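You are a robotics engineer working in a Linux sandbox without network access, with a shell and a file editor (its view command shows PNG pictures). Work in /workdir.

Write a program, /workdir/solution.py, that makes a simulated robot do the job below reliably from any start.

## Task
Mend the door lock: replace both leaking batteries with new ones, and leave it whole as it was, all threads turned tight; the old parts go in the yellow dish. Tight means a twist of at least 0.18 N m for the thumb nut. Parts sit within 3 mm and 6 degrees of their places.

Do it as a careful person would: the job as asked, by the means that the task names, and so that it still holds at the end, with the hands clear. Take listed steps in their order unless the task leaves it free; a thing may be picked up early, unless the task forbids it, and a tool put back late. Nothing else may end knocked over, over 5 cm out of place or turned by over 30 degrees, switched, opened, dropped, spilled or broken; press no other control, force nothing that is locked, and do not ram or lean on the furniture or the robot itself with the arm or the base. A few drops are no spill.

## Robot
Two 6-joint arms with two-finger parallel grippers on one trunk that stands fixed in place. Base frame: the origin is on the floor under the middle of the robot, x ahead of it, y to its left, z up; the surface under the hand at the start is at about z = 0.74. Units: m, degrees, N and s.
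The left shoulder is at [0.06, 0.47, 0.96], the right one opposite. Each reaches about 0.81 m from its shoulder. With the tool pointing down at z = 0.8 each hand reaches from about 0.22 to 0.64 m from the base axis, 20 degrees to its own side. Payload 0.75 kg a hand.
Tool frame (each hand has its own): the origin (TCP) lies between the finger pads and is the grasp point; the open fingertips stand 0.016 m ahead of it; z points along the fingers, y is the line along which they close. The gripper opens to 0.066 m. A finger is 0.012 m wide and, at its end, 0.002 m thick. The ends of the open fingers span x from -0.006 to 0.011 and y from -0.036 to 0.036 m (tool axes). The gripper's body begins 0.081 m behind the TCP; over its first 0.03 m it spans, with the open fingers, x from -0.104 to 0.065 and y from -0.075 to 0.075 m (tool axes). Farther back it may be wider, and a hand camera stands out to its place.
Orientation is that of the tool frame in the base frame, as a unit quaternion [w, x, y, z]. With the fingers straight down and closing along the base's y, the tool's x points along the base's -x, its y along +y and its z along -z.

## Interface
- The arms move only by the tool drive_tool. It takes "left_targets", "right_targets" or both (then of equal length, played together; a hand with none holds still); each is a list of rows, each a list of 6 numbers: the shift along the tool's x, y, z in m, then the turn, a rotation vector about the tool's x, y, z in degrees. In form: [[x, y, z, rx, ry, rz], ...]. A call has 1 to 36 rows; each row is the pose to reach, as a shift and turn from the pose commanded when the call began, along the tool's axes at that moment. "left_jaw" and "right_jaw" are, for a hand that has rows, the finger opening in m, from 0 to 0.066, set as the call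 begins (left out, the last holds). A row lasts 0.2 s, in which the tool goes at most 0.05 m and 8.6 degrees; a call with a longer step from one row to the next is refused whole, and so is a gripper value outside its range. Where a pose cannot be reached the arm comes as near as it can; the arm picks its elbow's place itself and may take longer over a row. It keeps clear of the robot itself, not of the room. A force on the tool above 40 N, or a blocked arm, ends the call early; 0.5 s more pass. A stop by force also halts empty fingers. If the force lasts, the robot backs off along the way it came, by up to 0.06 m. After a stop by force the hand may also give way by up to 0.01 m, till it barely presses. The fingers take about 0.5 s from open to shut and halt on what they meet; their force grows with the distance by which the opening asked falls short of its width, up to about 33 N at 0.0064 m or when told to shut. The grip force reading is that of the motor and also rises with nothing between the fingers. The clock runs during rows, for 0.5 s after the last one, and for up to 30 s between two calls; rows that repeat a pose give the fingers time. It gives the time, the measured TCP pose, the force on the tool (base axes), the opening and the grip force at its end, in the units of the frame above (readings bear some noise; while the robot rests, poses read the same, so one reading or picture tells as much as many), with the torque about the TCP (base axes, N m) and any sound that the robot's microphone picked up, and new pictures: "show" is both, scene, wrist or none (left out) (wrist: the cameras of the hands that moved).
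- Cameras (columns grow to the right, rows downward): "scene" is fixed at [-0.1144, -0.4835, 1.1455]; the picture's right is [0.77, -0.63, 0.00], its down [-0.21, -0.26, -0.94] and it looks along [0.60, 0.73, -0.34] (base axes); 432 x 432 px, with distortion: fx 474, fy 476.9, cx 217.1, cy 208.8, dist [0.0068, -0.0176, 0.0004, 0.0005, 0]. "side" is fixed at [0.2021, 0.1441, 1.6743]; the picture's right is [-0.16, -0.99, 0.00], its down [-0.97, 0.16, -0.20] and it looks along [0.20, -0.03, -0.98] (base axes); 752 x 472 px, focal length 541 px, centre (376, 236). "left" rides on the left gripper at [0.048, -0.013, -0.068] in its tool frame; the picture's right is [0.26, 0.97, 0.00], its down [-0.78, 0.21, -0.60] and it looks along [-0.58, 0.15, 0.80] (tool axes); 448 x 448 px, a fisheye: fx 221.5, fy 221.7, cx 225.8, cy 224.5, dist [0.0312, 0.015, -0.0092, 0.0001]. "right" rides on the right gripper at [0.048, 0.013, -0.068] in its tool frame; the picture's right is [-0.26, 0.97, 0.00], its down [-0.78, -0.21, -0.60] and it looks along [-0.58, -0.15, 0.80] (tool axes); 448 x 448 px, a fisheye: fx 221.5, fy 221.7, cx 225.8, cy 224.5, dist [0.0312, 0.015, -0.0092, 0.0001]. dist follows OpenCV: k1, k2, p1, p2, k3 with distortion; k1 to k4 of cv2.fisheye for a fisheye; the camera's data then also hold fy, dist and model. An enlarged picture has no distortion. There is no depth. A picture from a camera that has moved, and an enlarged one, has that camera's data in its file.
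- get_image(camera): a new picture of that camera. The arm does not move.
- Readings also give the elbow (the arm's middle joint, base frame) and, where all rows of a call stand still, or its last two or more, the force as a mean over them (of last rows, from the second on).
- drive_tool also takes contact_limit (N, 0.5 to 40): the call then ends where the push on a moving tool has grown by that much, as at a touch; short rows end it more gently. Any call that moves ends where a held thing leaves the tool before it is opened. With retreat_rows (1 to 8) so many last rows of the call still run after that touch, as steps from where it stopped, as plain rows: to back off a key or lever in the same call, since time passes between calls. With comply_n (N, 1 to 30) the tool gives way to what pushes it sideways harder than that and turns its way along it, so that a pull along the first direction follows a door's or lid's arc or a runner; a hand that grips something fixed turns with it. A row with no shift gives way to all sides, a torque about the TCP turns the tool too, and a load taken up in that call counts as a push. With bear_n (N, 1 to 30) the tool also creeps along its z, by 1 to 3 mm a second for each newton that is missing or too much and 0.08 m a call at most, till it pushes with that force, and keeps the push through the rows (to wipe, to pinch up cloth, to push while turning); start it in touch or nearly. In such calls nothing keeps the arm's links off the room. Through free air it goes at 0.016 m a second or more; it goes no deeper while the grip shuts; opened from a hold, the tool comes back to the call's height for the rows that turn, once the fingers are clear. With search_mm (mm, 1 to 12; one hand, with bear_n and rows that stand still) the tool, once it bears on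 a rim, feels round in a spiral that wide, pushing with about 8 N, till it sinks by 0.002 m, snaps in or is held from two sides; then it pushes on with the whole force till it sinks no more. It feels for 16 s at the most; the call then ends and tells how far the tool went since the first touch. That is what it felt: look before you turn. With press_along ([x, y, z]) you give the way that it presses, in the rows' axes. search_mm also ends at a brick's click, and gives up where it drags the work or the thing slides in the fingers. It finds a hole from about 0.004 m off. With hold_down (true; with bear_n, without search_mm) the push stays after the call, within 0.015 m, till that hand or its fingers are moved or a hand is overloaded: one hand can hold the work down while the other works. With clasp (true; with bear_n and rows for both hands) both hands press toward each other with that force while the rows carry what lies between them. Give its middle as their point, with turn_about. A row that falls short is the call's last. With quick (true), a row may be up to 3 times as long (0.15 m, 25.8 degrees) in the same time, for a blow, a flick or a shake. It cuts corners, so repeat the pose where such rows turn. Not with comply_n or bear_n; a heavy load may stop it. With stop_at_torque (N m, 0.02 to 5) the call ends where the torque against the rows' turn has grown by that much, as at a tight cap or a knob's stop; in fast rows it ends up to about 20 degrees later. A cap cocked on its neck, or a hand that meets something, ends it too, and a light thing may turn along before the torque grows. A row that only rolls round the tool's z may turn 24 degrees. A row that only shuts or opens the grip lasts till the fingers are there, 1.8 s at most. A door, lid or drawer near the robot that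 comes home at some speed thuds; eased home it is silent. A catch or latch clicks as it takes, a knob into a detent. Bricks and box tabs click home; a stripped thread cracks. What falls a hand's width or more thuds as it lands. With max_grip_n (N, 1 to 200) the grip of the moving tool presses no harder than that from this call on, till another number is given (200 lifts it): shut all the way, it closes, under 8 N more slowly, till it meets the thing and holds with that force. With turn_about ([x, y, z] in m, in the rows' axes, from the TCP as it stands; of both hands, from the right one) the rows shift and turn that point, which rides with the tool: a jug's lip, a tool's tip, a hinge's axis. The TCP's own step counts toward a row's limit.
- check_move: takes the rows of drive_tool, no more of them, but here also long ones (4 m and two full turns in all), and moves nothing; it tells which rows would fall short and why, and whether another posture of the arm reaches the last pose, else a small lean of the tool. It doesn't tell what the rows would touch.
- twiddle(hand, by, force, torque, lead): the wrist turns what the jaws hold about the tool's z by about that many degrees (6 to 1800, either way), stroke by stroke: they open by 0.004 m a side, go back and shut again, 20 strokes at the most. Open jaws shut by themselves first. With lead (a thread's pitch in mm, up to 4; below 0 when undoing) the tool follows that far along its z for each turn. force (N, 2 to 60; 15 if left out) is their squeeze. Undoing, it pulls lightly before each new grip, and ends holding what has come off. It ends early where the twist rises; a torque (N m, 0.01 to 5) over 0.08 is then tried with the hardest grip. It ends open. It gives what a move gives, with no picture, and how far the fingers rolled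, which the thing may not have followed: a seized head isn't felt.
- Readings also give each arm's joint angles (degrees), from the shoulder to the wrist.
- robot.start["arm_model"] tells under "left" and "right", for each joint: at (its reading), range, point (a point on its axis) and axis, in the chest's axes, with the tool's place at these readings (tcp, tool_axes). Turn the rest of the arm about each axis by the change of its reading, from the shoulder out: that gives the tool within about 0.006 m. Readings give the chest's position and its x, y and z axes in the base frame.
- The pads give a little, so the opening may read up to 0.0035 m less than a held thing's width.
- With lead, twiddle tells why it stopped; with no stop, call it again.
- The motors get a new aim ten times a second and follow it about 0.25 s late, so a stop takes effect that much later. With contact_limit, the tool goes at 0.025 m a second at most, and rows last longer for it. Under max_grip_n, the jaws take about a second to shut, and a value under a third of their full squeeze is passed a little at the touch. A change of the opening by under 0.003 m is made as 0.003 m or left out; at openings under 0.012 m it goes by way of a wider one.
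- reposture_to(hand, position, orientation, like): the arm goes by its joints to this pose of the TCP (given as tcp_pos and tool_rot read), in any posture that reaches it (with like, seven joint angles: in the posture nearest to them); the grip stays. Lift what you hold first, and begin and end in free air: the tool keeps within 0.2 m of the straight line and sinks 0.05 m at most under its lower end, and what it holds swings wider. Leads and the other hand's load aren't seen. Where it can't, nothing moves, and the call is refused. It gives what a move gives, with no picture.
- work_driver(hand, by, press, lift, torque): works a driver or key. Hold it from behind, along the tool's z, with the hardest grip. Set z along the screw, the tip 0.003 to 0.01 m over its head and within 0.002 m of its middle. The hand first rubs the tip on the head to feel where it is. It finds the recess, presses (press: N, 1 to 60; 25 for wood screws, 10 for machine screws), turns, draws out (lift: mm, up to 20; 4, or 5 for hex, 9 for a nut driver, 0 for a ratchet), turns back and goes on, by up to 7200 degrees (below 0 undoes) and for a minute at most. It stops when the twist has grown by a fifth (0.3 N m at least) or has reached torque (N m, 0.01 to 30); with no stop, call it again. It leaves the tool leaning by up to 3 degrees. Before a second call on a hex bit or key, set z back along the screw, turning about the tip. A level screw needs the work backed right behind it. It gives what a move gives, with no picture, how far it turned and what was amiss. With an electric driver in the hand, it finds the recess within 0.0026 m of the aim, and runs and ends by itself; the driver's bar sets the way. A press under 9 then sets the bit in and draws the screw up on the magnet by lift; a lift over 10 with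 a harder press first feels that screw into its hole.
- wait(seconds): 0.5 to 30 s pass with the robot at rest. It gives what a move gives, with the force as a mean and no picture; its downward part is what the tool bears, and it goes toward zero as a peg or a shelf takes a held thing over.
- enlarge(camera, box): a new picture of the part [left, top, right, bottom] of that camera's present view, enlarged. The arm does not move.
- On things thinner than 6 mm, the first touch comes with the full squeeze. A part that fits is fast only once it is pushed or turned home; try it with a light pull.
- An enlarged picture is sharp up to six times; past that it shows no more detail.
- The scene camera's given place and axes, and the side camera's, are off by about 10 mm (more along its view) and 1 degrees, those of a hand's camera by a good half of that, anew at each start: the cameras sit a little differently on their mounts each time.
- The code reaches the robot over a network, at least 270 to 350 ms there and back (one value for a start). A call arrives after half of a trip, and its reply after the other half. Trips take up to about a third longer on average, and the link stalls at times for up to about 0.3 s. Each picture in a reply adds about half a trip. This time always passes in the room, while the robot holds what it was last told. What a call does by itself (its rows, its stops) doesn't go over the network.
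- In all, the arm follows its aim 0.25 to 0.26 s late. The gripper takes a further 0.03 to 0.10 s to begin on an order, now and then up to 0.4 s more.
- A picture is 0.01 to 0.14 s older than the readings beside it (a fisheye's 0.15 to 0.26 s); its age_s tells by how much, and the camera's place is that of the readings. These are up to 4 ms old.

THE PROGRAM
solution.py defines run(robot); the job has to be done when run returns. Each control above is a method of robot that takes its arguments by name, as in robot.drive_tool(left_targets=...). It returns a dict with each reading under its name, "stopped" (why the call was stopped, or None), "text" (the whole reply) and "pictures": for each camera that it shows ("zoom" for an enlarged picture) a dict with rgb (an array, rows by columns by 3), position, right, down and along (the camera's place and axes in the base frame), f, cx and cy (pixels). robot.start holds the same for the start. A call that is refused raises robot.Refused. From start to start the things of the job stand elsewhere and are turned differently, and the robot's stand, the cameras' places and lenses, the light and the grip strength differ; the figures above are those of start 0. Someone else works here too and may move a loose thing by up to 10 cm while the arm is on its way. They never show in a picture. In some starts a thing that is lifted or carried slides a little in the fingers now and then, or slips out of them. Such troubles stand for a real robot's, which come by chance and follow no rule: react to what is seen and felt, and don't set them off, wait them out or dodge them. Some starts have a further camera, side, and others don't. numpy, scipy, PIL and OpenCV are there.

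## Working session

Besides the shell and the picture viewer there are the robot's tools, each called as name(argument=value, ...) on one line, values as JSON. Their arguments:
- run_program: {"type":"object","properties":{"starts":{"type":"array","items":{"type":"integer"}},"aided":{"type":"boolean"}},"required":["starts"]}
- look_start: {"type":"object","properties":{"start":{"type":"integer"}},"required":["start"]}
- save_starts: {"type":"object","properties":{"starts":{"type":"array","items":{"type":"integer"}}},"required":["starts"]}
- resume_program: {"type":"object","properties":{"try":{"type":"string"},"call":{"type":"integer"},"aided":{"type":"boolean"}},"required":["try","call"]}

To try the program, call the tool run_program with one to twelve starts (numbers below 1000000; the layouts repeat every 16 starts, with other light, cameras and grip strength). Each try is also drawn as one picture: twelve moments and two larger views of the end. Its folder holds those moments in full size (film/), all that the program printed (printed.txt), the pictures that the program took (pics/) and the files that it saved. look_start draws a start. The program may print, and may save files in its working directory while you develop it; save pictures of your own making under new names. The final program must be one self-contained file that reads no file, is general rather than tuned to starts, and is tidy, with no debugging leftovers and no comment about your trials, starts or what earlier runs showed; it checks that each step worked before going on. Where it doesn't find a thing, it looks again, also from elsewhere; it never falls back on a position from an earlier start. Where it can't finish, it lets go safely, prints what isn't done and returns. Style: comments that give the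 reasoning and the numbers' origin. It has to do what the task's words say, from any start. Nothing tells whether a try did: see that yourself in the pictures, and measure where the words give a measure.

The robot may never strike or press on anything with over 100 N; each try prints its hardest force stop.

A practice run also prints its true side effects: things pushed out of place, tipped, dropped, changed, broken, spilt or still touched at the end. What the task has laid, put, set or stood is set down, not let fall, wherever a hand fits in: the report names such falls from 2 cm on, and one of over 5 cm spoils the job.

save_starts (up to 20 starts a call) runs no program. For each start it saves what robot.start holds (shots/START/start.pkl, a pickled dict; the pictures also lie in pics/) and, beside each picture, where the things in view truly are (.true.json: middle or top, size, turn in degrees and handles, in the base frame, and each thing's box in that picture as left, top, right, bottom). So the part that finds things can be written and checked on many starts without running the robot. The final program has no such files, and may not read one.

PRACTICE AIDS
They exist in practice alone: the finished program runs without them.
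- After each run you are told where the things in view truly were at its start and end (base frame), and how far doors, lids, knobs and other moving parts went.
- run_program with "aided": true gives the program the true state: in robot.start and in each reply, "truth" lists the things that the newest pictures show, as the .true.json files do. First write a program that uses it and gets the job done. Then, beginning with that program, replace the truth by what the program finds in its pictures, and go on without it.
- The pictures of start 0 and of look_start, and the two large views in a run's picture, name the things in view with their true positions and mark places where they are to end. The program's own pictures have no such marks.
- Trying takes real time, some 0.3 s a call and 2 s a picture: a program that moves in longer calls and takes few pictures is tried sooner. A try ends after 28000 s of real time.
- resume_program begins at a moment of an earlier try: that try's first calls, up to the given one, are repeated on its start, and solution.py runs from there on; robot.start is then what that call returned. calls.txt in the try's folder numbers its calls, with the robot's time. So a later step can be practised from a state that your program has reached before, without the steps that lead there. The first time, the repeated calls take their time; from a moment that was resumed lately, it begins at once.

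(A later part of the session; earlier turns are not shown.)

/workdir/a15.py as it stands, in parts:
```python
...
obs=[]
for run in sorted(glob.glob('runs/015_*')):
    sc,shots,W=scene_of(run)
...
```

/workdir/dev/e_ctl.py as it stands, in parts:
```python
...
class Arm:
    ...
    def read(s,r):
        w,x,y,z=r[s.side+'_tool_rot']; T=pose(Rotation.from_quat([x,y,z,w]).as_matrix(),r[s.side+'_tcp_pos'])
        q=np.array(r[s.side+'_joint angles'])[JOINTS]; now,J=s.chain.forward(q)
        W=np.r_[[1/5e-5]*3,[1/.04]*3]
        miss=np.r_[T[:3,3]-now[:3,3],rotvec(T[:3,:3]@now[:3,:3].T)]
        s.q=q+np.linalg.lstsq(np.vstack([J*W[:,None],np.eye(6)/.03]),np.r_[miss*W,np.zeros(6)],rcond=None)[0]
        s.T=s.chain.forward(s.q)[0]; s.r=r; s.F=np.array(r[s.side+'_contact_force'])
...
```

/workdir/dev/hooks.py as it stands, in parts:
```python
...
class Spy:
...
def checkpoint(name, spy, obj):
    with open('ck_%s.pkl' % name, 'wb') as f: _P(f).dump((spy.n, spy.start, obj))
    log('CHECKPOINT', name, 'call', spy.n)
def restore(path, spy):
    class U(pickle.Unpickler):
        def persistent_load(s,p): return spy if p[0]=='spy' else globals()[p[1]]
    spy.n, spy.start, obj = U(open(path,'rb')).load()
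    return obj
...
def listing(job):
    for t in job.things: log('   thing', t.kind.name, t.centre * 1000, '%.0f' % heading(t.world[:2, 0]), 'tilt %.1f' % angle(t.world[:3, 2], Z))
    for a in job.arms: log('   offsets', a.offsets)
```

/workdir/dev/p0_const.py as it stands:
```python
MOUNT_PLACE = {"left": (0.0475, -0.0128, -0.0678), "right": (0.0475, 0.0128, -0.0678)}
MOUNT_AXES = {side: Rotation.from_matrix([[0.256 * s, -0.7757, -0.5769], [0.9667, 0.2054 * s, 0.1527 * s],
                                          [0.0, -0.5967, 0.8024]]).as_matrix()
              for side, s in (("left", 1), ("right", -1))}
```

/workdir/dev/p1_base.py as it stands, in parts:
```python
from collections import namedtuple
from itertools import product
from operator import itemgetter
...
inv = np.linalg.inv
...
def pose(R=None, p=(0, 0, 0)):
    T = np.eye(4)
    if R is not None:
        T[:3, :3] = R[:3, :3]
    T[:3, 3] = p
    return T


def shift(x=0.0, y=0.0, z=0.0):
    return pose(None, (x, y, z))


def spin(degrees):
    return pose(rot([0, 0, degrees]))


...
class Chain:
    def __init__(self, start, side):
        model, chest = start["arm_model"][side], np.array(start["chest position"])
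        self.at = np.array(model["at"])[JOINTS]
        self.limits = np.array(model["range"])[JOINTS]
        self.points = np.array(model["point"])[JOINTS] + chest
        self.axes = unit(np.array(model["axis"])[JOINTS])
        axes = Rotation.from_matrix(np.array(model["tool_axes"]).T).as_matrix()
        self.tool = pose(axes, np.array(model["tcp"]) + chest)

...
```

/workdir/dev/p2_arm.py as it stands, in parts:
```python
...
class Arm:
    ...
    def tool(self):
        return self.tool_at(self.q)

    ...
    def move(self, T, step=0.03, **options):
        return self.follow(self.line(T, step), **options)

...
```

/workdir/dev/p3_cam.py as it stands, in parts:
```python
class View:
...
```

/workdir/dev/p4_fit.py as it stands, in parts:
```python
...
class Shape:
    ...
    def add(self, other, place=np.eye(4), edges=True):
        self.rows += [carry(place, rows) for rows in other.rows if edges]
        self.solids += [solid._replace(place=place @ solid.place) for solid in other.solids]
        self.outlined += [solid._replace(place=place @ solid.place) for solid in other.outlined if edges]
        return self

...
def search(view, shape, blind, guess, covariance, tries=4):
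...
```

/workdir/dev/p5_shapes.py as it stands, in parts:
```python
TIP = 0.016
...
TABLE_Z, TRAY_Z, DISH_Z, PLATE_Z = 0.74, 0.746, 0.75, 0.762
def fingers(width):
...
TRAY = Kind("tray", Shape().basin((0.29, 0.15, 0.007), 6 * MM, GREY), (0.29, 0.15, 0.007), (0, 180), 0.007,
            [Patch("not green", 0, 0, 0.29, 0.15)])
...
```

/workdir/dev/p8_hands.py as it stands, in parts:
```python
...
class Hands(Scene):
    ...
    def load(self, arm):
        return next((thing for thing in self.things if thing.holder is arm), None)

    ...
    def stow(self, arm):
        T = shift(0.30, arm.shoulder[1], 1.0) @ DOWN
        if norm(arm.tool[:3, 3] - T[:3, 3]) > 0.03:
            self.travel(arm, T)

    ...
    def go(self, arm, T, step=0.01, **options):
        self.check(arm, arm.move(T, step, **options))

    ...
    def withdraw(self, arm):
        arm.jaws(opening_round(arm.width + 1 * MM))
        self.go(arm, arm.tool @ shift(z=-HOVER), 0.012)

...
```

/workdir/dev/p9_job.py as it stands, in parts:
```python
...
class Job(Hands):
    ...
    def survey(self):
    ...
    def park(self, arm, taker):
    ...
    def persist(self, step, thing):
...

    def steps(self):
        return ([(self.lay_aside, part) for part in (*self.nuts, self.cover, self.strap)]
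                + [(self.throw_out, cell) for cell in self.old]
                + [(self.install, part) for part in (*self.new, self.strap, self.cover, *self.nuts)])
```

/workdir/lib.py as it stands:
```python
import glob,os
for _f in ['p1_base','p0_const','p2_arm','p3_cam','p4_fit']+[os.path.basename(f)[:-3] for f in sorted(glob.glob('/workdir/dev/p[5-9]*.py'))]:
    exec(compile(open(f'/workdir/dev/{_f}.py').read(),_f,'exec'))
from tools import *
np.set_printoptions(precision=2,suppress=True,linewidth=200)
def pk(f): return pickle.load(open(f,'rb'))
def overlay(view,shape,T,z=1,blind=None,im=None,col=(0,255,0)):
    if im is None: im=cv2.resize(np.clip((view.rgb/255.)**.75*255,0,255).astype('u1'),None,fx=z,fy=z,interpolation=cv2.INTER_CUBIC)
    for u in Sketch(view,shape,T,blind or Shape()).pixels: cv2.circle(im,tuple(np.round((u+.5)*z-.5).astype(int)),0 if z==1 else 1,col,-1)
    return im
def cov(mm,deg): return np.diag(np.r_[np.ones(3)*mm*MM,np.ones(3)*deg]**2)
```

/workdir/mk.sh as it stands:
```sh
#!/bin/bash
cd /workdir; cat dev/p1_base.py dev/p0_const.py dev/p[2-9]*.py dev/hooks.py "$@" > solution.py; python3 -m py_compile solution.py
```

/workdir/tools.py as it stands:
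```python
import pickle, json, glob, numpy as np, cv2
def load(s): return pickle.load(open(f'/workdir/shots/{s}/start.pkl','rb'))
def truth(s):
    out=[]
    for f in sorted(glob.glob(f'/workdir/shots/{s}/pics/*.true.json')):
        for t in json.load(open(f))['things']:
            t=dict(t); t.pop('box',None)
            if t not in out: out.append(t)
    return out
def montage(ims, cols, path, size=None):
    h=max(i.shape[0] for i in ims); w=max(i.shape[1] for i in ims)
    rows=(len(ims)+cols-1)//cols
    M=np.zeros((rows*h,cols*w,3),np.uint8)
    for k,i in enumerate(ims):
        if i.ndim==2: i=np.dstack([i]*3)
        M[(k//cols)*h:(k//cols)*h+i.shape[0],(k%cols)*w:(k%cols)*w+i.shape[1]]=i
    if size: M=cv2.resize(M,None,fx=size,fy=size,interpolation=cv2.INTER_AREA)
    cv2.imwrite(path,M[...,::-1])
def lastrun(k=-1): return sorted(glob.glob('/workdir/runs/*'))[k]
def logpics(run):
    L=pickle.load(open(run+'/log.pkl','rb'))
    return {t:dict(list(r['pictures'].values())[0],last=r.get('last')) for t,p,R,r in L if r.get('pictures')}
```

```bash
cd /workdir; python3 -c "
from tools import *
for t in truth(4): print(t)
"; ls runs/022_start4 | head -50; cat runs/022_start4/log.txt | head -60
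```

```text
{'name': 'door lock', 'centre': [0.413, 0.28, 0.778], 'size': [0.27, 0.138, 0.064], 'yaw': -114.0, 'tilt': 0, 'foot_top_z': [0.746, 0.81]}
{'name': 'battery cover', 'centre': [0.36, 0.243, 0.779], 'size': [0.132, 0.058, 0.034], 'yaw': -114.0, 'tilt': 0, 'foot_top_z': [0.762, 0.796]}
{'name': 'fresh battery', 'centre': [0.519, 0.022, 0.758], 'size': [0.017, 0.034, 0.017], 'yaw': 100.0, 'tilt': 16, 'foot_top_z': [0.745, 0.771]}
{'name': 'fresh battery', 'centre': [0.528, -0.041, 0.754], 'size': [0.017, 0.034, 0.017], 'yaw': -179.0, 'tilt': 146, 'foot_top_z': [0.743, 0.766]}
{'name': 'thumb nut', 'centre': [0.381, 0.289, 0.803], 'size': [0.026, 0.026, 0.014], 'yaw': -114.0, 'tilt': 0, 'foot_top_z': [0.796, 0.81]}
{'name': 'thumb nut', 'centre': [0.34, 0.197, 0.803], 'size': [0.026, 0.026, 0.014], 'yaw': -114.0, 'tilt': 0, 'foot_top_z': [0.796, 0.81]}
{'name': 'yellow dish', 'top': [0.358, 0.041, 0.75], 'size': [0.108, 0.078], 'yaw': -89.0}
{'name': 'yellow dish', 'centre': [0.358, 0.041, 0.758], 'size': [0.12, 0.09, 0.025], 'yaw': -89.0, 'tilt': 0, 'foot_top_z': [0.746, 0.771]}
{'name': 'cell rest', 'centre': [0.467, -0.025, 0.753], 'size': [0.08, 0.048, 0.015], 'yaw': -89.0, 'tilt': 0, 'foot_top_z': [0.746, 0.761]}
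{'name': 'repair tray', 'centre': [0.387, 0.163, 0.747], 'size': [0.58, 0.3, 0.014], 'yaw': -89.0, 'tilt': 0, 'foot_top_z': [0.74, 0.754]}
{'name': 'recycling tub', 'centre': [0.418, -0.21, 0.75], 'size': [0.12, 0.08, 0.02], 'yaw': -90.0, 'tilt': 0, 'foot_top_z': [0.74, 0.76]}
{'name': 'leaflet', 'centre': [0.677, 0.122, 0.873], 'size': [0.42, 0.193, 0.265], 'yaw': -87.0, 'tilt': 0, 'foot_top_z': [0.74, 1.005]}
calls.txt
ck_0.pkl
film
film.png
log.txt
pics
printed.txt
raw_0002.pkl
raw_0004.pkl
raw_0006.pkl
raw_0008.pkl
raw_0011.pkl
raw_0013.pkl
raw_0015.pkl
raw_0018.pkl
raw_0020.pkl
raw_0023.pkl
raw_0025.pkl
raw_0027.pkl
raw_0030.pkl
raw_0032.pkl
see_0002_fingers.jpg
see_0004_fingers.jpg
see_0006_fingers.jpg
see_0008_fingers.jpg
see_0011_cell_rest.jpg
see_0011_fresh_cell.jpg
see_0011_lock.jpg
see_0011_tray.jpg
see_0011_tub.jpg
see_0011_yellow_dish.jpg
see_0013_cell_rest.jpg
see_0013_fresh_cell.jpg
see_0013_lock.jpg
see_0013_tray.jpg
see_0013_tub.jpg
see_0013_yellow_dish.jpg
see_0015_cell_rest.jpg
see_0015_fresh_cell.jpg
see_0015_lock.jpg
see_0015_tray.jpg
see_0015_tub.jpg
see_0015_yellow_dish.jpg
see_0018_cell_rest.jpg
see_0018_fresh_cell.jpg
see_0018_lock.jpg
see_0018_tray.jpg
see_0018_tub.jpg
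see_0018_yellow_dish.jpg
see_0020_cell_rest.jpg
   see #2 l fingers    share 0.91 n 112 moved [ 0.1 -0.8 -1.9] [-0.6 -0.1  0.1]
   see #4 l fingers    share 0.89 n 87 moved [ 0.  -0.   0.3] [-0.2 -0.2 -0.1]
   see #6 r fingers    share 0.84 n 112 moved [-1.4 -2.6  5.1] [ 0.5  0.3 -0.1]
   see #8 r fingers    share 0.94 n 81 moved [-0.   0.1  0.4] [ 0.2 -0.   0. ]
   spot tray 1.00 [0.39 0.16 0.75] 85
   see #11 l tray       share 0.41 n 185 moved [13.8 -2.7  0.5] [ 1.  -1.5 -0.2]
   spot leaflet 1.00 [0.58 0.07 0.74] -95
   spot lock 0.77 [0.38 0.25 0.76] 59
   see #11 l lock       share 0.67 n 210 moved [-1.8 -0.9  5.1] [-1.1  0.1  0.8]
   see #11 l lock       share 0.85 n 203 moved [ 6.6  1.  10. ] [ 0.2 -1.3  1.1]
   see #11 l lock       share 0.85 n 203 moved [ 6.6  1.  10. ] [ 0.2 -1.3  1.1]
   spot yellow dish 0.98 [0.36 0.06 0.76] 86
   see #11 l yellow dish share 0.96 n 210 moved [ 0.3  1.9 -7. ] [-0.4 -1.  -1.5]
   spot cell rest 0.77 [ 0.45 -0.02  0.75] 69
   see #11 l cell rest  share 0.99 n 106 moved [ 0.7 -8.6 -1. ] [ 0.  -0.1 15.7]
   spot tub 0.98 [ 0.38 -0.19  0.75] 84
   see #11 l tub        share 0.95 n 220 moved [-9.1 -0.1 -8.2] [ 0.2 -0.9 -1.5]
   spot fresh cell 0.67 [0.52 0.01 0.75] -171
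   see #11 l fresh cell share 0.86 n 74 moved [-0.2  0.7 -1.3] [ 0.  10.4 -5.3]
   spot tray 0.81 [0.39 0.17 0.75] 89
   see #13 l tray       share 0.49 n 131 moved [-3.4 20.4 -3.8] [ 0.9 -0.4 -4.1]
   see #13 l lock       share 0.90 n 218 moved [ 13.2 -30.8  -4.5] [-1.5 -0.4 -0.1]
   see #13 l yellow dish share 0.92 n 182 moved [-3.8 -1.3  5.1] [-0.1  0.4  0.5]
   see #13 l cell rest  share 0.99 n 118 moved [-1.4  2.6  2. ] [-0.4  0.   0.1]
   see #13 l tub        share 0.00 n 0 moved [0. 0. 0.] [ 0.  0. -0.]
   see #13 l fresh cell share 0.88 n 74 moved [ 2.4 -0.4  6.5] [ 0.1  1.1 -1.4]
   spot fresh cell 0.64 [ 0.51 -0.05  0.75] 81
   see #13 l fresh cell share 0.72 n 74 moved [ 4.1  0.1 -0.8] [ 0.  -2.2  8.5]
   spot tray 0.96 [0.39 0.16 0.75] 89
   see #15 l tray       share 0.45 n 92 moved [ 8.9  0.9 -0.4] [ 0.1 -0.1  0.5]
   see #15 l lock       share 0.82 n 71 moved [-3.5  5.3 -0.3] [ 0.9  0.4 -0. ]
   see #15 l yellow dish share 0.00 n 0 moved [-0. -0.  0.] [0. 0. 0.]
   see #15 l cell rest  share 0.99 n 134 moved [ 2.  -0.5 -5.4] [-0.  -0.6  0.3]
   see #15 l tub        share 0.00 n 0 moved [ 0. -0.  0.] [-0.  0.  0.]
   see #15 l fresh cell share 0.92 n 77 moved [-0.9 -0.1  0.5] [ 0.1 -0.7 -0.3]
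   see #15 l fresh cell share 0.73 n 74 moved [-2.1 -1.3 -1.7] [ 0.   1.1 -0.3]
   spot tray 0.93 [0.38 0.16 0.75] 92
   see #18 r tray       share 0.41 n 98 moved [  5.4 -19.7   0.4] [-1.5  0.  -1.2]
   see #18 r lock       share 0.99 n 38 moved [-4.2 18.2 -0.8] [ 2.1  0.6 -0. ]
   see #18 r yellow dish share 0.96 n 234 moved [ 9.1 -2.9 -8.3] [-0.5 -0.2  0.4]
   see #18 r cell rest  share 0.99 n 73 moved [-3.   0.3  9.6] [-1.1  0.8 -0.1]
   see #18 r tub        share 0.85 n 220 moved [-0.8 -0.7  0.8] [0.2 0.1 0.1]
   see #18 r fresh cell share 0.00 n 0 moved [0. 0. 0.] [ 0.  0. -0.]
   see #18 r fresh cell share 0.00 n 0 moved [0. 0. 0.] [-0.  0. -0.]
   spot tray 0.96 [0.38 0.17 0.75] 89
   see #20 r tray       share 0.37 n 88 moved [-0.1  1.8  0.6] [ 0.1 -0.1  1.7]
   see #20 r lock       share 0.00 n 0 moved [ 0. -0.  0.] [ 0. -0.  0.]
   see #20 r yellow dish share 0.00 n 0 moved [ 0. -0.  0.] [ 0. -0. -0.]
   see #20 r cell rest  share 1.00 n 134 moved [ 4.5 -0.   0.2] [-0.2 -0.3  0.3]
   see #20 r tub        share 0.77 n 162 moved [-2.1 -2.5 -1.2] [ 0.1 -0.1  0.4]
   see #20 r fresh cell share 0.91 n 75 moved [-0.1  0.6 -1.1] [-0.   0.6  0.9]
   see #20 r fresh cell share 0.88 n 75 moved [-0.4 -0.1 -0.5] [ 0.   1.4 -0.8]
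   thing cover [358.52 245.89 777.9 ] -115 tilt 0.0
   thing thumb nut [337.22 200.66 801.93] -115 tilt 0.0
   thing thumb nut [379.82 291.14 801.88] -115 tilt 0.0
   thing leaflet [582.04  68.85 740.  ] -95 tilt 0.0
   thing lock [358.52 245.88 760.9 ] -115 tilt 0.0
   thing yellow dish [350.86  43.16 759.5 ] 90 tilt 0.1
   thing cell rest [457.79 -25.91 755.08] 90 tilt 0.1
   thing tub [ 403.06 -208.12  749.13] 89 tilt 0.0
```

```bash
cd /workdir; cat > b6.py <<'EOF'
from lib import *
def log(*a): pass
def cam(p): return pose(np.c_[p['right'],p['down'],p['along']],p['position'])
for run in sorted(glob.glob('runs/022_*'))+sorted(glob.glob('runs/015_*')):
    s=int(run.split('start')[1])%16
    t=[t for t in truth(s) if t['name']=='repair tray'][0]
    W=shift(*t['centre'])@spin(t['yaw']); out=[]
    fs=[f for f in sorted(glob.glob(run+'/raw_*.pkl'))]
    fs=[f for f in fs if pk(f).get('model')=='fisheye'][:5]
    for f in fs:
        p=pk(f); v=View(p); C=cam(p); G=inv(C)@W
        side='left' if fs.index(f)<3 else 'right'
        blind=Shape().add(fingers(.066),inv(pose(MOUNT_AXES[side],MOUNT_PLACE[side])),False)
        r=search(v,TRAY.shape,blind,G,np.diag(np.r_[.015,.015,.012,3,3,3]**2))
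        out.append('%.2f'%r.share)
    print(run,out)
EOF
time python3 b6.py
```

```text
runs/022_start1 ['0.81', '0.72', '0.71', '0.70', '0.73']
runs/022_start2 ['0.74', '0.66', '0.69', '0.86', '0.85']
runs/022_start3 ['0.69', '0.57', '0.52', '0.78', '0.72']
runs/022_start4 ['0.75', '0.79', '0.69', '0.71', '0.71']
runs/022_start5 ['0.74', '0.66', '0.68', '0.80', '0.74']
runs/022_start6 ['0.73', '0.74', '0.82', '0.78', '0.82']
runs/022_start7 ['0.82', '0.73', '0.79', '0.68', '0.57']
runs/022_start8 ['0.81', '0.77', '0.71', '0.78', '0.72']
runs/015_start32 ['0.61', '0.70', '0.58', '0.74', '0.75']
runs/015_start33 ['0.64', '0.77', '0.75', '0.69', '0.68']
runs/015_start34 ['0.80', '0.86', '0.85', '0.74', '0.66']
runs/015_start35 ['0.74', '0.79', '0.74', '0.79', '0.61']
runs/015_start36 ['0.62', '0.66', '0.54', '0.76', '0.75']
runs/015_start37 ['0.57', '0.73', '0.56', '0.69', '0.61']
runs/015_start38 ['0.61', '0.82', '0.84', '0.76', '0.84']
runs/015_start39 ['0.76', '0.85', '0.81', '0.83', '0.82']
real	0m7.847s
user	0m5.839s
sys	0m0.846s
```

```bash
cd /workdir; python3 - <<'EOF'
import re
p='dev/p9_job.py'; s=open(p).read()
s=s[:s.index("    def steps(self):")]+'''    def steps(self):
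        return ([(self.lay_aside, part) for part in (*self.nuts, self.cover, self.strap)]
                + [(self.throw_out, cell) for cell in self.old]
                + [(self.install, part) for part in (*self.new, self.strap, self.cover, *self.nuts)])

    def leave(self, arm):
        faults = Trouble, self.robot.Refused
        with suppress(*faults):
            if self.load(arm):
                self.go(arm, shift(z=0.03) @ arm.tool)
                self.park(arm, arm)
        with suppress(*faults):
            if self.load(arm):
                arm.move(shift(z=TRAY_Z + TIP - arm.tool[2, 3]) @ arm.tool, 0.005, contact_limit=12)
                self.load(arm).place = None
            if arm.tool[2, 3] < 0.85:
                self.withdraw(arm)
        with suppress(*faults):
            self.stow(arm)
'''
open(p,'w').write(s)
p='dev/p1_base.py'; s=open(p).read()
s=s.replace("from itertools import product","from contextlib import suppress\nfrom itertools import product")
open(p,'w').write(s)
EOF
cat > dev/r3.py <<'EOF'
FROM=None   # (try, step)
def run(robot):
    robot=Spy(robot); job=Job(robot); k0=0
    try:
        if FROM: job=restore('/workdir/runs/%s/ck_%d.pkl'%FROM,robot); k0=FROM[1]
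        else: job.survey(); listing(job)
        for k,(step,thing) in list(enumerate(job.steps()))[k0:]:
            checkpoint(k,robot,job); log('STEP',k,step.__name__,thing.kind.name)
            job.persist(step,thing)
        checkpoint(12,robot,job); listing(job)
        log('DONE'); print('DONE')
    except (Trouble, robot.Refused) as e:
        log('TROUBLE',e); print('TROUBLE',e); listing(job)
    for arm in job.arms: job.leave(arm)
EOF
./mk.sh dev/r3.py
```

```text
(no output)
```

run_program(starts=[1,2,3,4,5,6,7,8], aided=true)

```text
start 1: the program ran to its end; ended at 1484 s after 714 calls; force stops 3, the hardest at 42 N; side effects: none; picture: runs/023_start1/film.png
truly, at the start (base frame, m): door lock middle [0.41, 0.141, 0.778], turned -73.0 degrees; battery cover middle [0.394, 0.079, 0.779], turned -73.0 degrees; fresh battery middle [0.363, -0.037, 0.755], turned 86.0 degrees; fresh battery middle [0.505, -0.063, 0.755], turned -178.0 degrees; thumb nut middle [0.38, 0.126, 0.803], turned -73.0 degrees; thumb nut middle [0.408, 0.031, 0.803], turned -73.0 degrees; yellow dish top [0.315, -0.116, 0.75], turned -97.0 degrees; yellow dish middle [0.315, -0.116, 0.758], turned -97.0 degrees; repair tray middle [0.397, 0.07, 0.747], turned -97.0 degrees; cell rest middle [0.45, -0.127, 0.753], turned -97.0 degrees; leaflet middle [0.698, 0.082, 0.873], turned -91.0 degrees; recycling tub middle [0.468, -0.31, 0.75], turned -90.0 degrees
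truly, at the end (base frame, m): door lock middle [0.387, 0.233, 0.778], turned -76.0 degrees; battery cover middle [0.368, 0.172, 0.779], turned -76.0 degrees; fresh battery middle [0.365, 0.19, 0.773], turned -76.0 degrees; fresh battery middle [0.374, 0.154, 0.773], turned -77.0 degrees; thumb nut middle [0.357, 0.221, 0.806], turned -62.0 degrees; thumb nut middle [0.381, 0.124, 0.804], turned 143.0 degrees; leaking battery middle [0.315, -0.096, 0.758], turned -67.0 degrees; leaking battery middle [0.321, -0.135, 0.758], turned -66.0 degrees; yellow dish top [0.316, -0.113, 0.75], turned -97.0 degrees; recycling tub middle [0.468, -0.31, 0.75], turned -90.0 degrees; yellow dish middle [0.316, -0.113, 0.758], turned -97.0 degrees
Trying again: the strap did not go in
Trying again: the thumb nut did not go in
Trying again: the thumb nut is not where it was
Trying again: the left arm was stopped in row 8 (left hand): the force on the tool passed its limit at 40 N (the readings are from after the stop); the commanded pose is now the measured one
Trying again: the thumb nut slipped out of the fingers
Trying again: the left arm was stopped in row 8 (left hand): the force on the tool passed its limit at 40 N (the readings are from after the stop); the commanded pose is now the measured one
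Trying again: the thumb nut slipped out of the fingers
Trying again: the thumb nut is not where it was
Trying again: the lock is not where it was
Trying again: the thumb nut slipped out of the fingers
TROUBLE eight tries with the thumb nut have failed

start 2: the program ran to its end; ended at 1344 s after 640 calls; force stops 0; side effects: none; picture: runs/023_start2/film.png
truly, at the start (base frame, m): door lock middle [0.405, 0.137, 0.778], turned -92.0 degrees; battery cover middle [0.37, 0.084, 0.779], turned -92.0 degrees; fresh battery middle [0.588, -0.191, 0.748], turned 178.0 degrees; fresh battery middle [0.411, -0.082, 0.754], turned 97.0 degrees; thumb nut middle [0.372, 0.134, 0.803], turned -92.0 degrees; thumb nut middle [0.368, 0.034, 0.803], turned -92.0 degrees; yellow dish top [0.36, -0.188, 0.75], turned -88.0 degrees; yellow dish middle [0.36, -0.188, 0.758], turned -88.0 degrees; repair tray middle [0.415, 0.008, 0.747], turned -88.0 degrees; cell rest middle [0.495, -0.18, 0.753], turned -88.0 degrees; recycling tub middle [0.468, -0.41, 0.75], turned -90.0 degrees
truly, at the end (base frame, m): door lock middle [0.402, 0.137, 0.778], turned -94.0 degrees; battery cover middle [0.366, 0.084, 0.779], turned -94.0 degrees; fresh battery middle [0.365, 0.065, 0.773], turned -95.0 degrees; fresh battery middle [0.368, 0.103, 0.773], turned -94.0 degrees; thumb nut middle [0.369, 0.134, 0.803], turned -132.0 degrees; thumb nut middle [0.363, 0.034, 0.803], turned 37.0 degrees; leaking battery middle [0.366, -0.186, 0.759], turned -87.0 degrees; leaking battery middle [0.361, -0.22, 0.759], turned -178.0 degrees; yellow dish top [0.361, -0.188, 0.75], turned -88.0 degrees; recycling tub middle [0.468, -0.41, 0.75], turned -90.0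 degrees; yellow dish middle [0.361, -0.188, 0.758], turned -88.0 degrees; cell rest middle [0.495, -0.18, 0.753], turned -88.0 degrees
Trying again: the thumb nut has slid in the fingers
DONE

start 3: the program ran to its end; ended at 1222 s after 588 calls; force stops 0; side effects: none; picture: runs/023_start3/film.png
truly, at the start (base frame, m): door lock middle [0.387, 0.139, 0.778], turned -110.0 degrees; battery cover middle [0.338, 0.099, 0.779], turned -110.0 degrees; fresh battery middle [0.322, -0.162, 0.754], turned 148.0 degrees; fresh battery middle [0.431, -0.221, 0.758], turned -171.0 degrees; thumb nut middle [0.355, 0.146, 0.803], turned -110.0 degrees; thumb nut middle [0.321, 0.052, 0.803], turned -110.0 degrees; yellow dish top [0.25, -0.123, 0.75], turned -97.0 degrees; yellow dish middle [0.25, -0.123, 0.758], turned -97.0 degrees; repair tray middle [0.333, 0.064, 0.747], turned -97.0 degrees; cell rest middle [0.385, -0.134, 0.753], turned -97.0 degrees; recycling tub middle [0.418, -0.36, 0.75], turned -90.0 degrees; leaflet middle [0.688, 0.091, 0.873], turned -81.0 degrees
truly, at the end (base frame, m): door lock middle [0.385, 0.139, 0.778], turned -111.0 degrees; battery cover middle [0.334, 0.099, 0.779], turned -111.0 degrees; fresh battery middle [0.341, 0.118, 0.773], turned -112.0 degrees; fresh battery middle [0.327, 0.082, 0.773], turned -112.0 degrees; thumb nut middle [0.352, 0.147, 0.803], turned 16.0 degrees; thumb nut middle [0.316, 0.053, 0.803], turned -1.0 degrees; leaking battery middle [0.242, -0.107, 0.758], turned -157.0 degrees; leaking battery middle [0.27, -0.128, 0.758], turned -97.0 degrees; yellow dish top [0.251, -0.12, 0.75], turned -97.0 degrees; recycling tub middle [0.418, -0.36, 0.75], turned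 -90.0 degrees; cell rest middle [0.385, -0.135, 0.753], turned -97.0 degrees; yellow dish middle [0.251, -0.12, 0.758], turned -97.0 degrees
DONE

start 4: the program ran to its end; ended at 761 s after 344 calls; force stops 0; side effects: none; picture: runs/023_start4/film.png
truly, at the start (base frame, m): door lock middle [0.413, 0.28, 0.778], turned -114.0 degrees; battery cover middle [0.36, 0.243, 0.779], turned -114.0 degrees; fresh battery middle [0.519, 0.022, 0.758], turned 100.0 degrees; fresh battery middle [0.528, -0.041, 0.754], turned -179.0 degrees; thumb nut middle [0.381, 0.289, 0.803], turned -114.0 degrees; thumb nut middle [0.34, 0.197, 0.803], turned -114.0 degrees; yellow dish top [0.358, 0.041, 0.75], turned -89.0 degrees; yellow dish middle [0.358, 0.041, 0.758], turned -89.0 degrees; cell rest middle [0.467, -0.025, 0.753], turned -89.0 degrees; repair tray middle [0.387, 0.163, 0.747], turned -89.0 degrees; recycling tub middle [0.418, -0.21, 0.75], turned -90.0 degrees; leaflet middle [0.677, 0.122, 0.873], turned -87.0 degrees
truly, at the end (base frame, m): door lock middle [0.413, 0.28, 0.782], turned -116.0 degrees; battery cover middle [0.46, 0.189, 0.766], turned -89.0 degrees; fresh battery middle [0.368, 0.261, 0.779], turned -118.0 degrees; fresh battery middle [0.351, 0.227, 0.78], turned 55.0 degrees; thumb nut middle [0.317, 0.31, 0.761], turned -39.0 degrees; thumb nut middle [0.28, 0.235, 0.762], turned -48.0 degrees; leaking battery middle [0.382, 0.08, 0.764], turned -131.0 degrees; leaking battery middle [0.344, 0.012, 0.766], turned -92.0 degrees; yellow dish top [0.357, 0.042, 0.757], turned -90.0 degrees; recycling tub middle [0.418, -0.21, 0.75], turned -90.0 degrees; repair tray middle [0.389, 0.162, 0.752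], turned -89.0 degrees; green tea tin middle [0.368, -0.83, 0.777], turned -90.0 degrees
Trying again: the strap is not where it was
TROUBLE the strap is nowhere to be seen

start 5: the program ran to its end; ended at 1163 s after 534 calls; force stops 0; side effects: none; picture: runs/023_start5/film.png
truly, at the start (base frame, m): door lock middle [0.334, 0.186, 0.778], turned -85.0 degrees; battery cover middle [0.306, 0.129, 0.779], turned -85.0 degrees; fresh battery middle [0.308, -0.013, 0.755], turned 129.0 degrees; fresh battery middle [0.42, -0.093, 0.754], turned -177.0 degrees; thumb nut middle [0.302, 0.179, 0.803], turned -85.0 degrees; thumb nut middle [0.31, 0.079, 0.803], turned -85.0 degrees; yellow dish top [0.32, -0.128, 0.75], turned -85.0 degrees; yellow dish middle [0.32, -0.128, 0.758], turned -85.0 degrees; repair tray middle [0.364, 0.071, 0.747], turned -85.0 degrees; cell rest middle [0.454, -0.112, 0.753], turned -85.0 degrees; recycling tub middle [0.468, -0.31, 0.75], turned -90.0 degrees; leaflet middle [0.742, 0.131, 0.873], turned -95.0 degrees
truly, at the end (base frame, m): door lock middle [0.329, 0.184, 0.778], turned -88.0 degrees; battery cover middle [0.298, 0.127, 0.779], turned -88.0 degrees; fresh battery middle [0.298, 0.147, 0.773], turned -89.0 degrees; fresh battery middle [0.3, 0.109, 0.773], turned -89.0 degrees; thumb nut middle [0.297, 0.178, 0.803], turned 43.0 degrees; thumb nut middle [0.3, 0.078, 0.803], turned -31.0 degrees; leaking battery middle [0.307, -0.105, 0.759], turned -146.0 degrees; leaking battery middle [0.343, -0.134, 0.759], turned -72.0 degrees; yellow dish top [0.32, -0.127, 0.75], turned -85.0 degrees; recycling tub middle [0.468, -0.31, 0.75], turned -90.0 degrees; yellow dish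 middle [0.32, -0.127, 0.758], turned -85.0 degrees
DONE

start 6: the program ran to its end; ended at 1213 s after 592 calls; force stops 0; side effects: none; picture: runs/023_start6/film.png
truly, at the start (base frame, m): door lock middle [0.324, 0.269, 0.778], turned -84.0 degrees; battery cover middle [0.298, 0.211, 0.779], turned -84.0 degrees; fresh battery middle [0.492, 0.065, 0.748], turned -107.0 degrees; fresh battery middle [0.407, 0.207, 0.755], turned 13.0 degrees; thumb nut middle [0.292, 0.261, 0.803], turned -84.0 degrees; thumb nut middle [0.303, 0.161, 0.803], turned -84.0 degrees; yellow dish top [0.25, -0.024, 0.75], turned -89.0 degrees; yellow dish middle [0.25, -0.024, 0.758], turned -89.0 degrees; cell rest middle [0.385, -0.017, 0.753], turned -89.0 degrees; repair tray middle [0.307, 0.172, 0.747], turned -89.0 degrees; recycling tub middle [0.418, -0.21, 0.75], turned -90.0 degrees; leaflet middle [0.659, 0.243, 0.873], turned -96.0 degrees
truly, at the end (base frame, m): door lock middle [0.319, 0.268, 0.778], turned -86.0 degrees; battery cover middle [0.291, 0.21, 0.779], turned -86.0 degrees; fresh battery middle [0.292, 0.192, 0.773], turned -86.0 degrees; fresh battery middle [0.289, 0.23, 0.773], turned 93.0 degrees; thumb nut middle [0.287, 0.261, 0.803], turned -175.0 degrees; thumb nut middle [0.294, 0.161, 0.803], turned -144.0 degrees; leaking battery middle [0.255, -0.02, 0.759], turned -89.0 degrees; leaking battery middle [0.258, -0.056, 0.759], turned 1.0 degrees; yellow dish top [0.251, -0.024, 0.75], turned -89.0 degrees; recycling tub middle [0.418, -0.21, 0.75], turned -90.0 degrees; repair tray middle [0.307, 0.172, 0.747], turned -89.0 degrees; green tea tin middle [0.368, -0.83, 0.777], turned -90.0 degrees
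Trying again: the thumb nut is not where it was
DONE

start 7: the program ran to its end; ended at 1218 s after 586 calls; force stops 0; side effects: none; picture: runs/023_start7/film.png
truly, at the start (base frame, m): door lock middle [0.388, 0.123, 0.778], turned -97.0 degrees; battery cover middle [0.349, 0.073, 0.779], turned -97.0 degrees; fresh battery middle [0.539, 0.024, 0.748], turned -144.0 degrees; fresh battery middle [0.543, -0.104, 0.748], turned -73.0 degrees; thumb nut middle [0.355, 0.122, 0.803], turned -97.0 degrees; thumb nut middle [0.343, 0.023, 0.803], turned -97.0 degrees; yellow dish top [0.308, -0.12, 0.75], turned -90.0 degrees; yellow dish middle [0.308, -0.12, 0.758], turned -90.0 degrees; cell rest middle [0.443, -0.115, 0.753], turned -90.0 degrees; repair tray middle [0.368, 0.075, 0.747], turned -90.0 degrees; recycling tub middle [0.468, -0.31, 0.75], turned -90.0 degrees; leaflet middle [0.727, -0.011, 0.873], turned -95.0 degrees
truly, at the end (base frame, m): door lock middle [0.385, 0.122, 0.778], turned -99.0 degrees; battery cover middle [0.344, 0.072, 0.779], turned -99.0 degrees; fresh battery middle [0.348, 0.091, 0.773], turned 84.0 degrees; fresh battery middle [0.342, 0.054, 0.773], turned -99.0 degrees; thumb nut middle [0.352, 0.122, 0.803], turned -48.0 degrees; thumb nut middle [0.337, 0.023, 0.803], turned -12.0 degrees; leaking battery middle [0.301, -0.112, 0.759], turned -90.0 degrees; leaking battery middle [0.325, -0.092, 0.759], turned -166.0 degrees; yellow dish top [0.308, -0.121, 0.75], turned -90.0 degrees; recycling tub middle [0.468, -0.31, 0.75], turned -90.0 degrees; yellow dish middle [0.308, -0.121, 0.758], turned -90.0 degrees
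DONE

start 8: the program ran to its end; ended at 1228 s after 575 calls; force stops 0; side effects: none; picture: runs/023_start8/film.png
truly, at the start (base frame, m): door lock middle [0.405, 0.203, 0.778], turned -80.0 degrees; battery cover middle [0.383, 0.143, 0.779], turned -80.0 degrees; fresh battery middle [0.549, -0.048, 0.759], turned 79.0 degrees; fresh battery middle [0.426, -0.164, 0.755], turned 61.0 degrees; thumb nut middle [0.374, 0.192, 0.803], turned -80.0 degrees; thumb nut middle [0.392, 0.094, 0.803], turned -80.0 degrees; yellow dish top [0.386, -0.03, 0.75], turned -4.0 degrees; yellow dish middle [0.386, -0.03, 0.758], turned -4.0 degrees; repair tray middle [0.423, 0.085, 0.747], turned -94.0 degrees; cell rest middle [0.485, -0.11, 0.753], turned -94.0 degrees; recycling tub middle [0.468, -0.31, 0.75], turned -90.0 degrees
truly, at the end (base frame, m): door lock middle [0.401, 0.202, 0.778], turned -82.0 degrees; battery cover middle [0.377, 0.143, 0.779], turned -82.0 degrees; fresh battery middle [0.38, 0.124, 0.773], turned -82.0 degrees; fresh battery middle [0.374, 0.161, 0.773], turned -82.0 degrees; thumb nut middle [0.37, 0.192, 0.803], turned -1.0 degrees; thumb nut middle [0.384, 0.093, 0.803], turned 45.0 degrees; leaking battery middle [0.384, -0.023, 0.759], turned -80.0 degrees; leaking battery middle [0.421, -0.043, 0.759], turned -80.0 degrees; yellow dish top [0.386, -0.03, 0.75], turned -4.0 degrees; recycling tub middle [0.468, -0.31, 0.75], turned -90.0 degrees
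DONE
```

```bash
cd /workdir; R=runs/023_start4; awk '/STEP 8/,0' $R/log.txt | cut -c1-220 | head -70; grep -n "STEP 3" $R/log.txt
```

```text
STEP 8 install strap
   cheapest 0.16 ['left', 0, 0, 0]
   see #328 l tray       share 0.77 n 62 chi 1 moved [ 0.3 -0.9 -0.3] [0.1 0.  0.1]
   see #328 l cell rest  share 0.95 n 70 chi 7 moved [-3.2  2.   3. ] [-0.2  0.3 -0.4]
   see #328 l yellow dish share 0.90 n 180 chi 11 moved [-1.9  0.3  2. ] [ 0.1 -0.  -0.2]
   see #328 l strap      share 0.00 n 168 chi 0 moved [ 0. -0. -0.] [-0. -0.  0.]
   see #328 l strap      share 0.00 n 168 chi 0 moved [ 0.2 -0.   0. ] [ 0.   0.  -0.1]
   see #328 l strap      share 0.06 n 140 chi 13 moved [ 6.7 45.   0.2] [ 0.  -0.   6.5]
SETBACK the strap is not where it was
TROUBLE the strap is nowhere to be seen
   thing cover [462.09 186.59 761.91] -90 tilt 0.1
   thing thumb nut [279.54 236.09 752.64] -115 tilt 0.1
   thing thumb nut [316.33 310.57 752.63] -115 tilt 0.0
   thing tray [388.95 160.13 744.88] 90 tilt 0.4
   thing leaflet [592.02 148.66 740.  ] -94 tilt 0.0
   thing lock [363.34 243.15 761.44] -117 tilt 0.2
   thing yellow dish [355.69  39.99 757.8 ] 89 tilt 0.3
   thing tub [ 410.86 -210.74  749.57] 89 tilt 0.0
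   thing fresh cell [371.95 260.11 772.41] -27 tilt 0.2
   thing cell rest [466.11 -28.77 755.3 ] 90 tilt 0.1
   thing fresh cell [354.69 226.25 772.47] -27 tilt 0.2
   thing leaking cell [357.46  41.94 758.8 ] -32 tilt 0.5
   thing leaking cell [341.73  12.24 762.47] -1 tilt 0.2
   offsets [ 1.08  0.44  1.11 -1.38 -3.5   7.4 ]
   offsets [-1.25  0.6  -0.43  1.48  1.95 -0.8 ]
174:STEP 3 lay_aside strap
```

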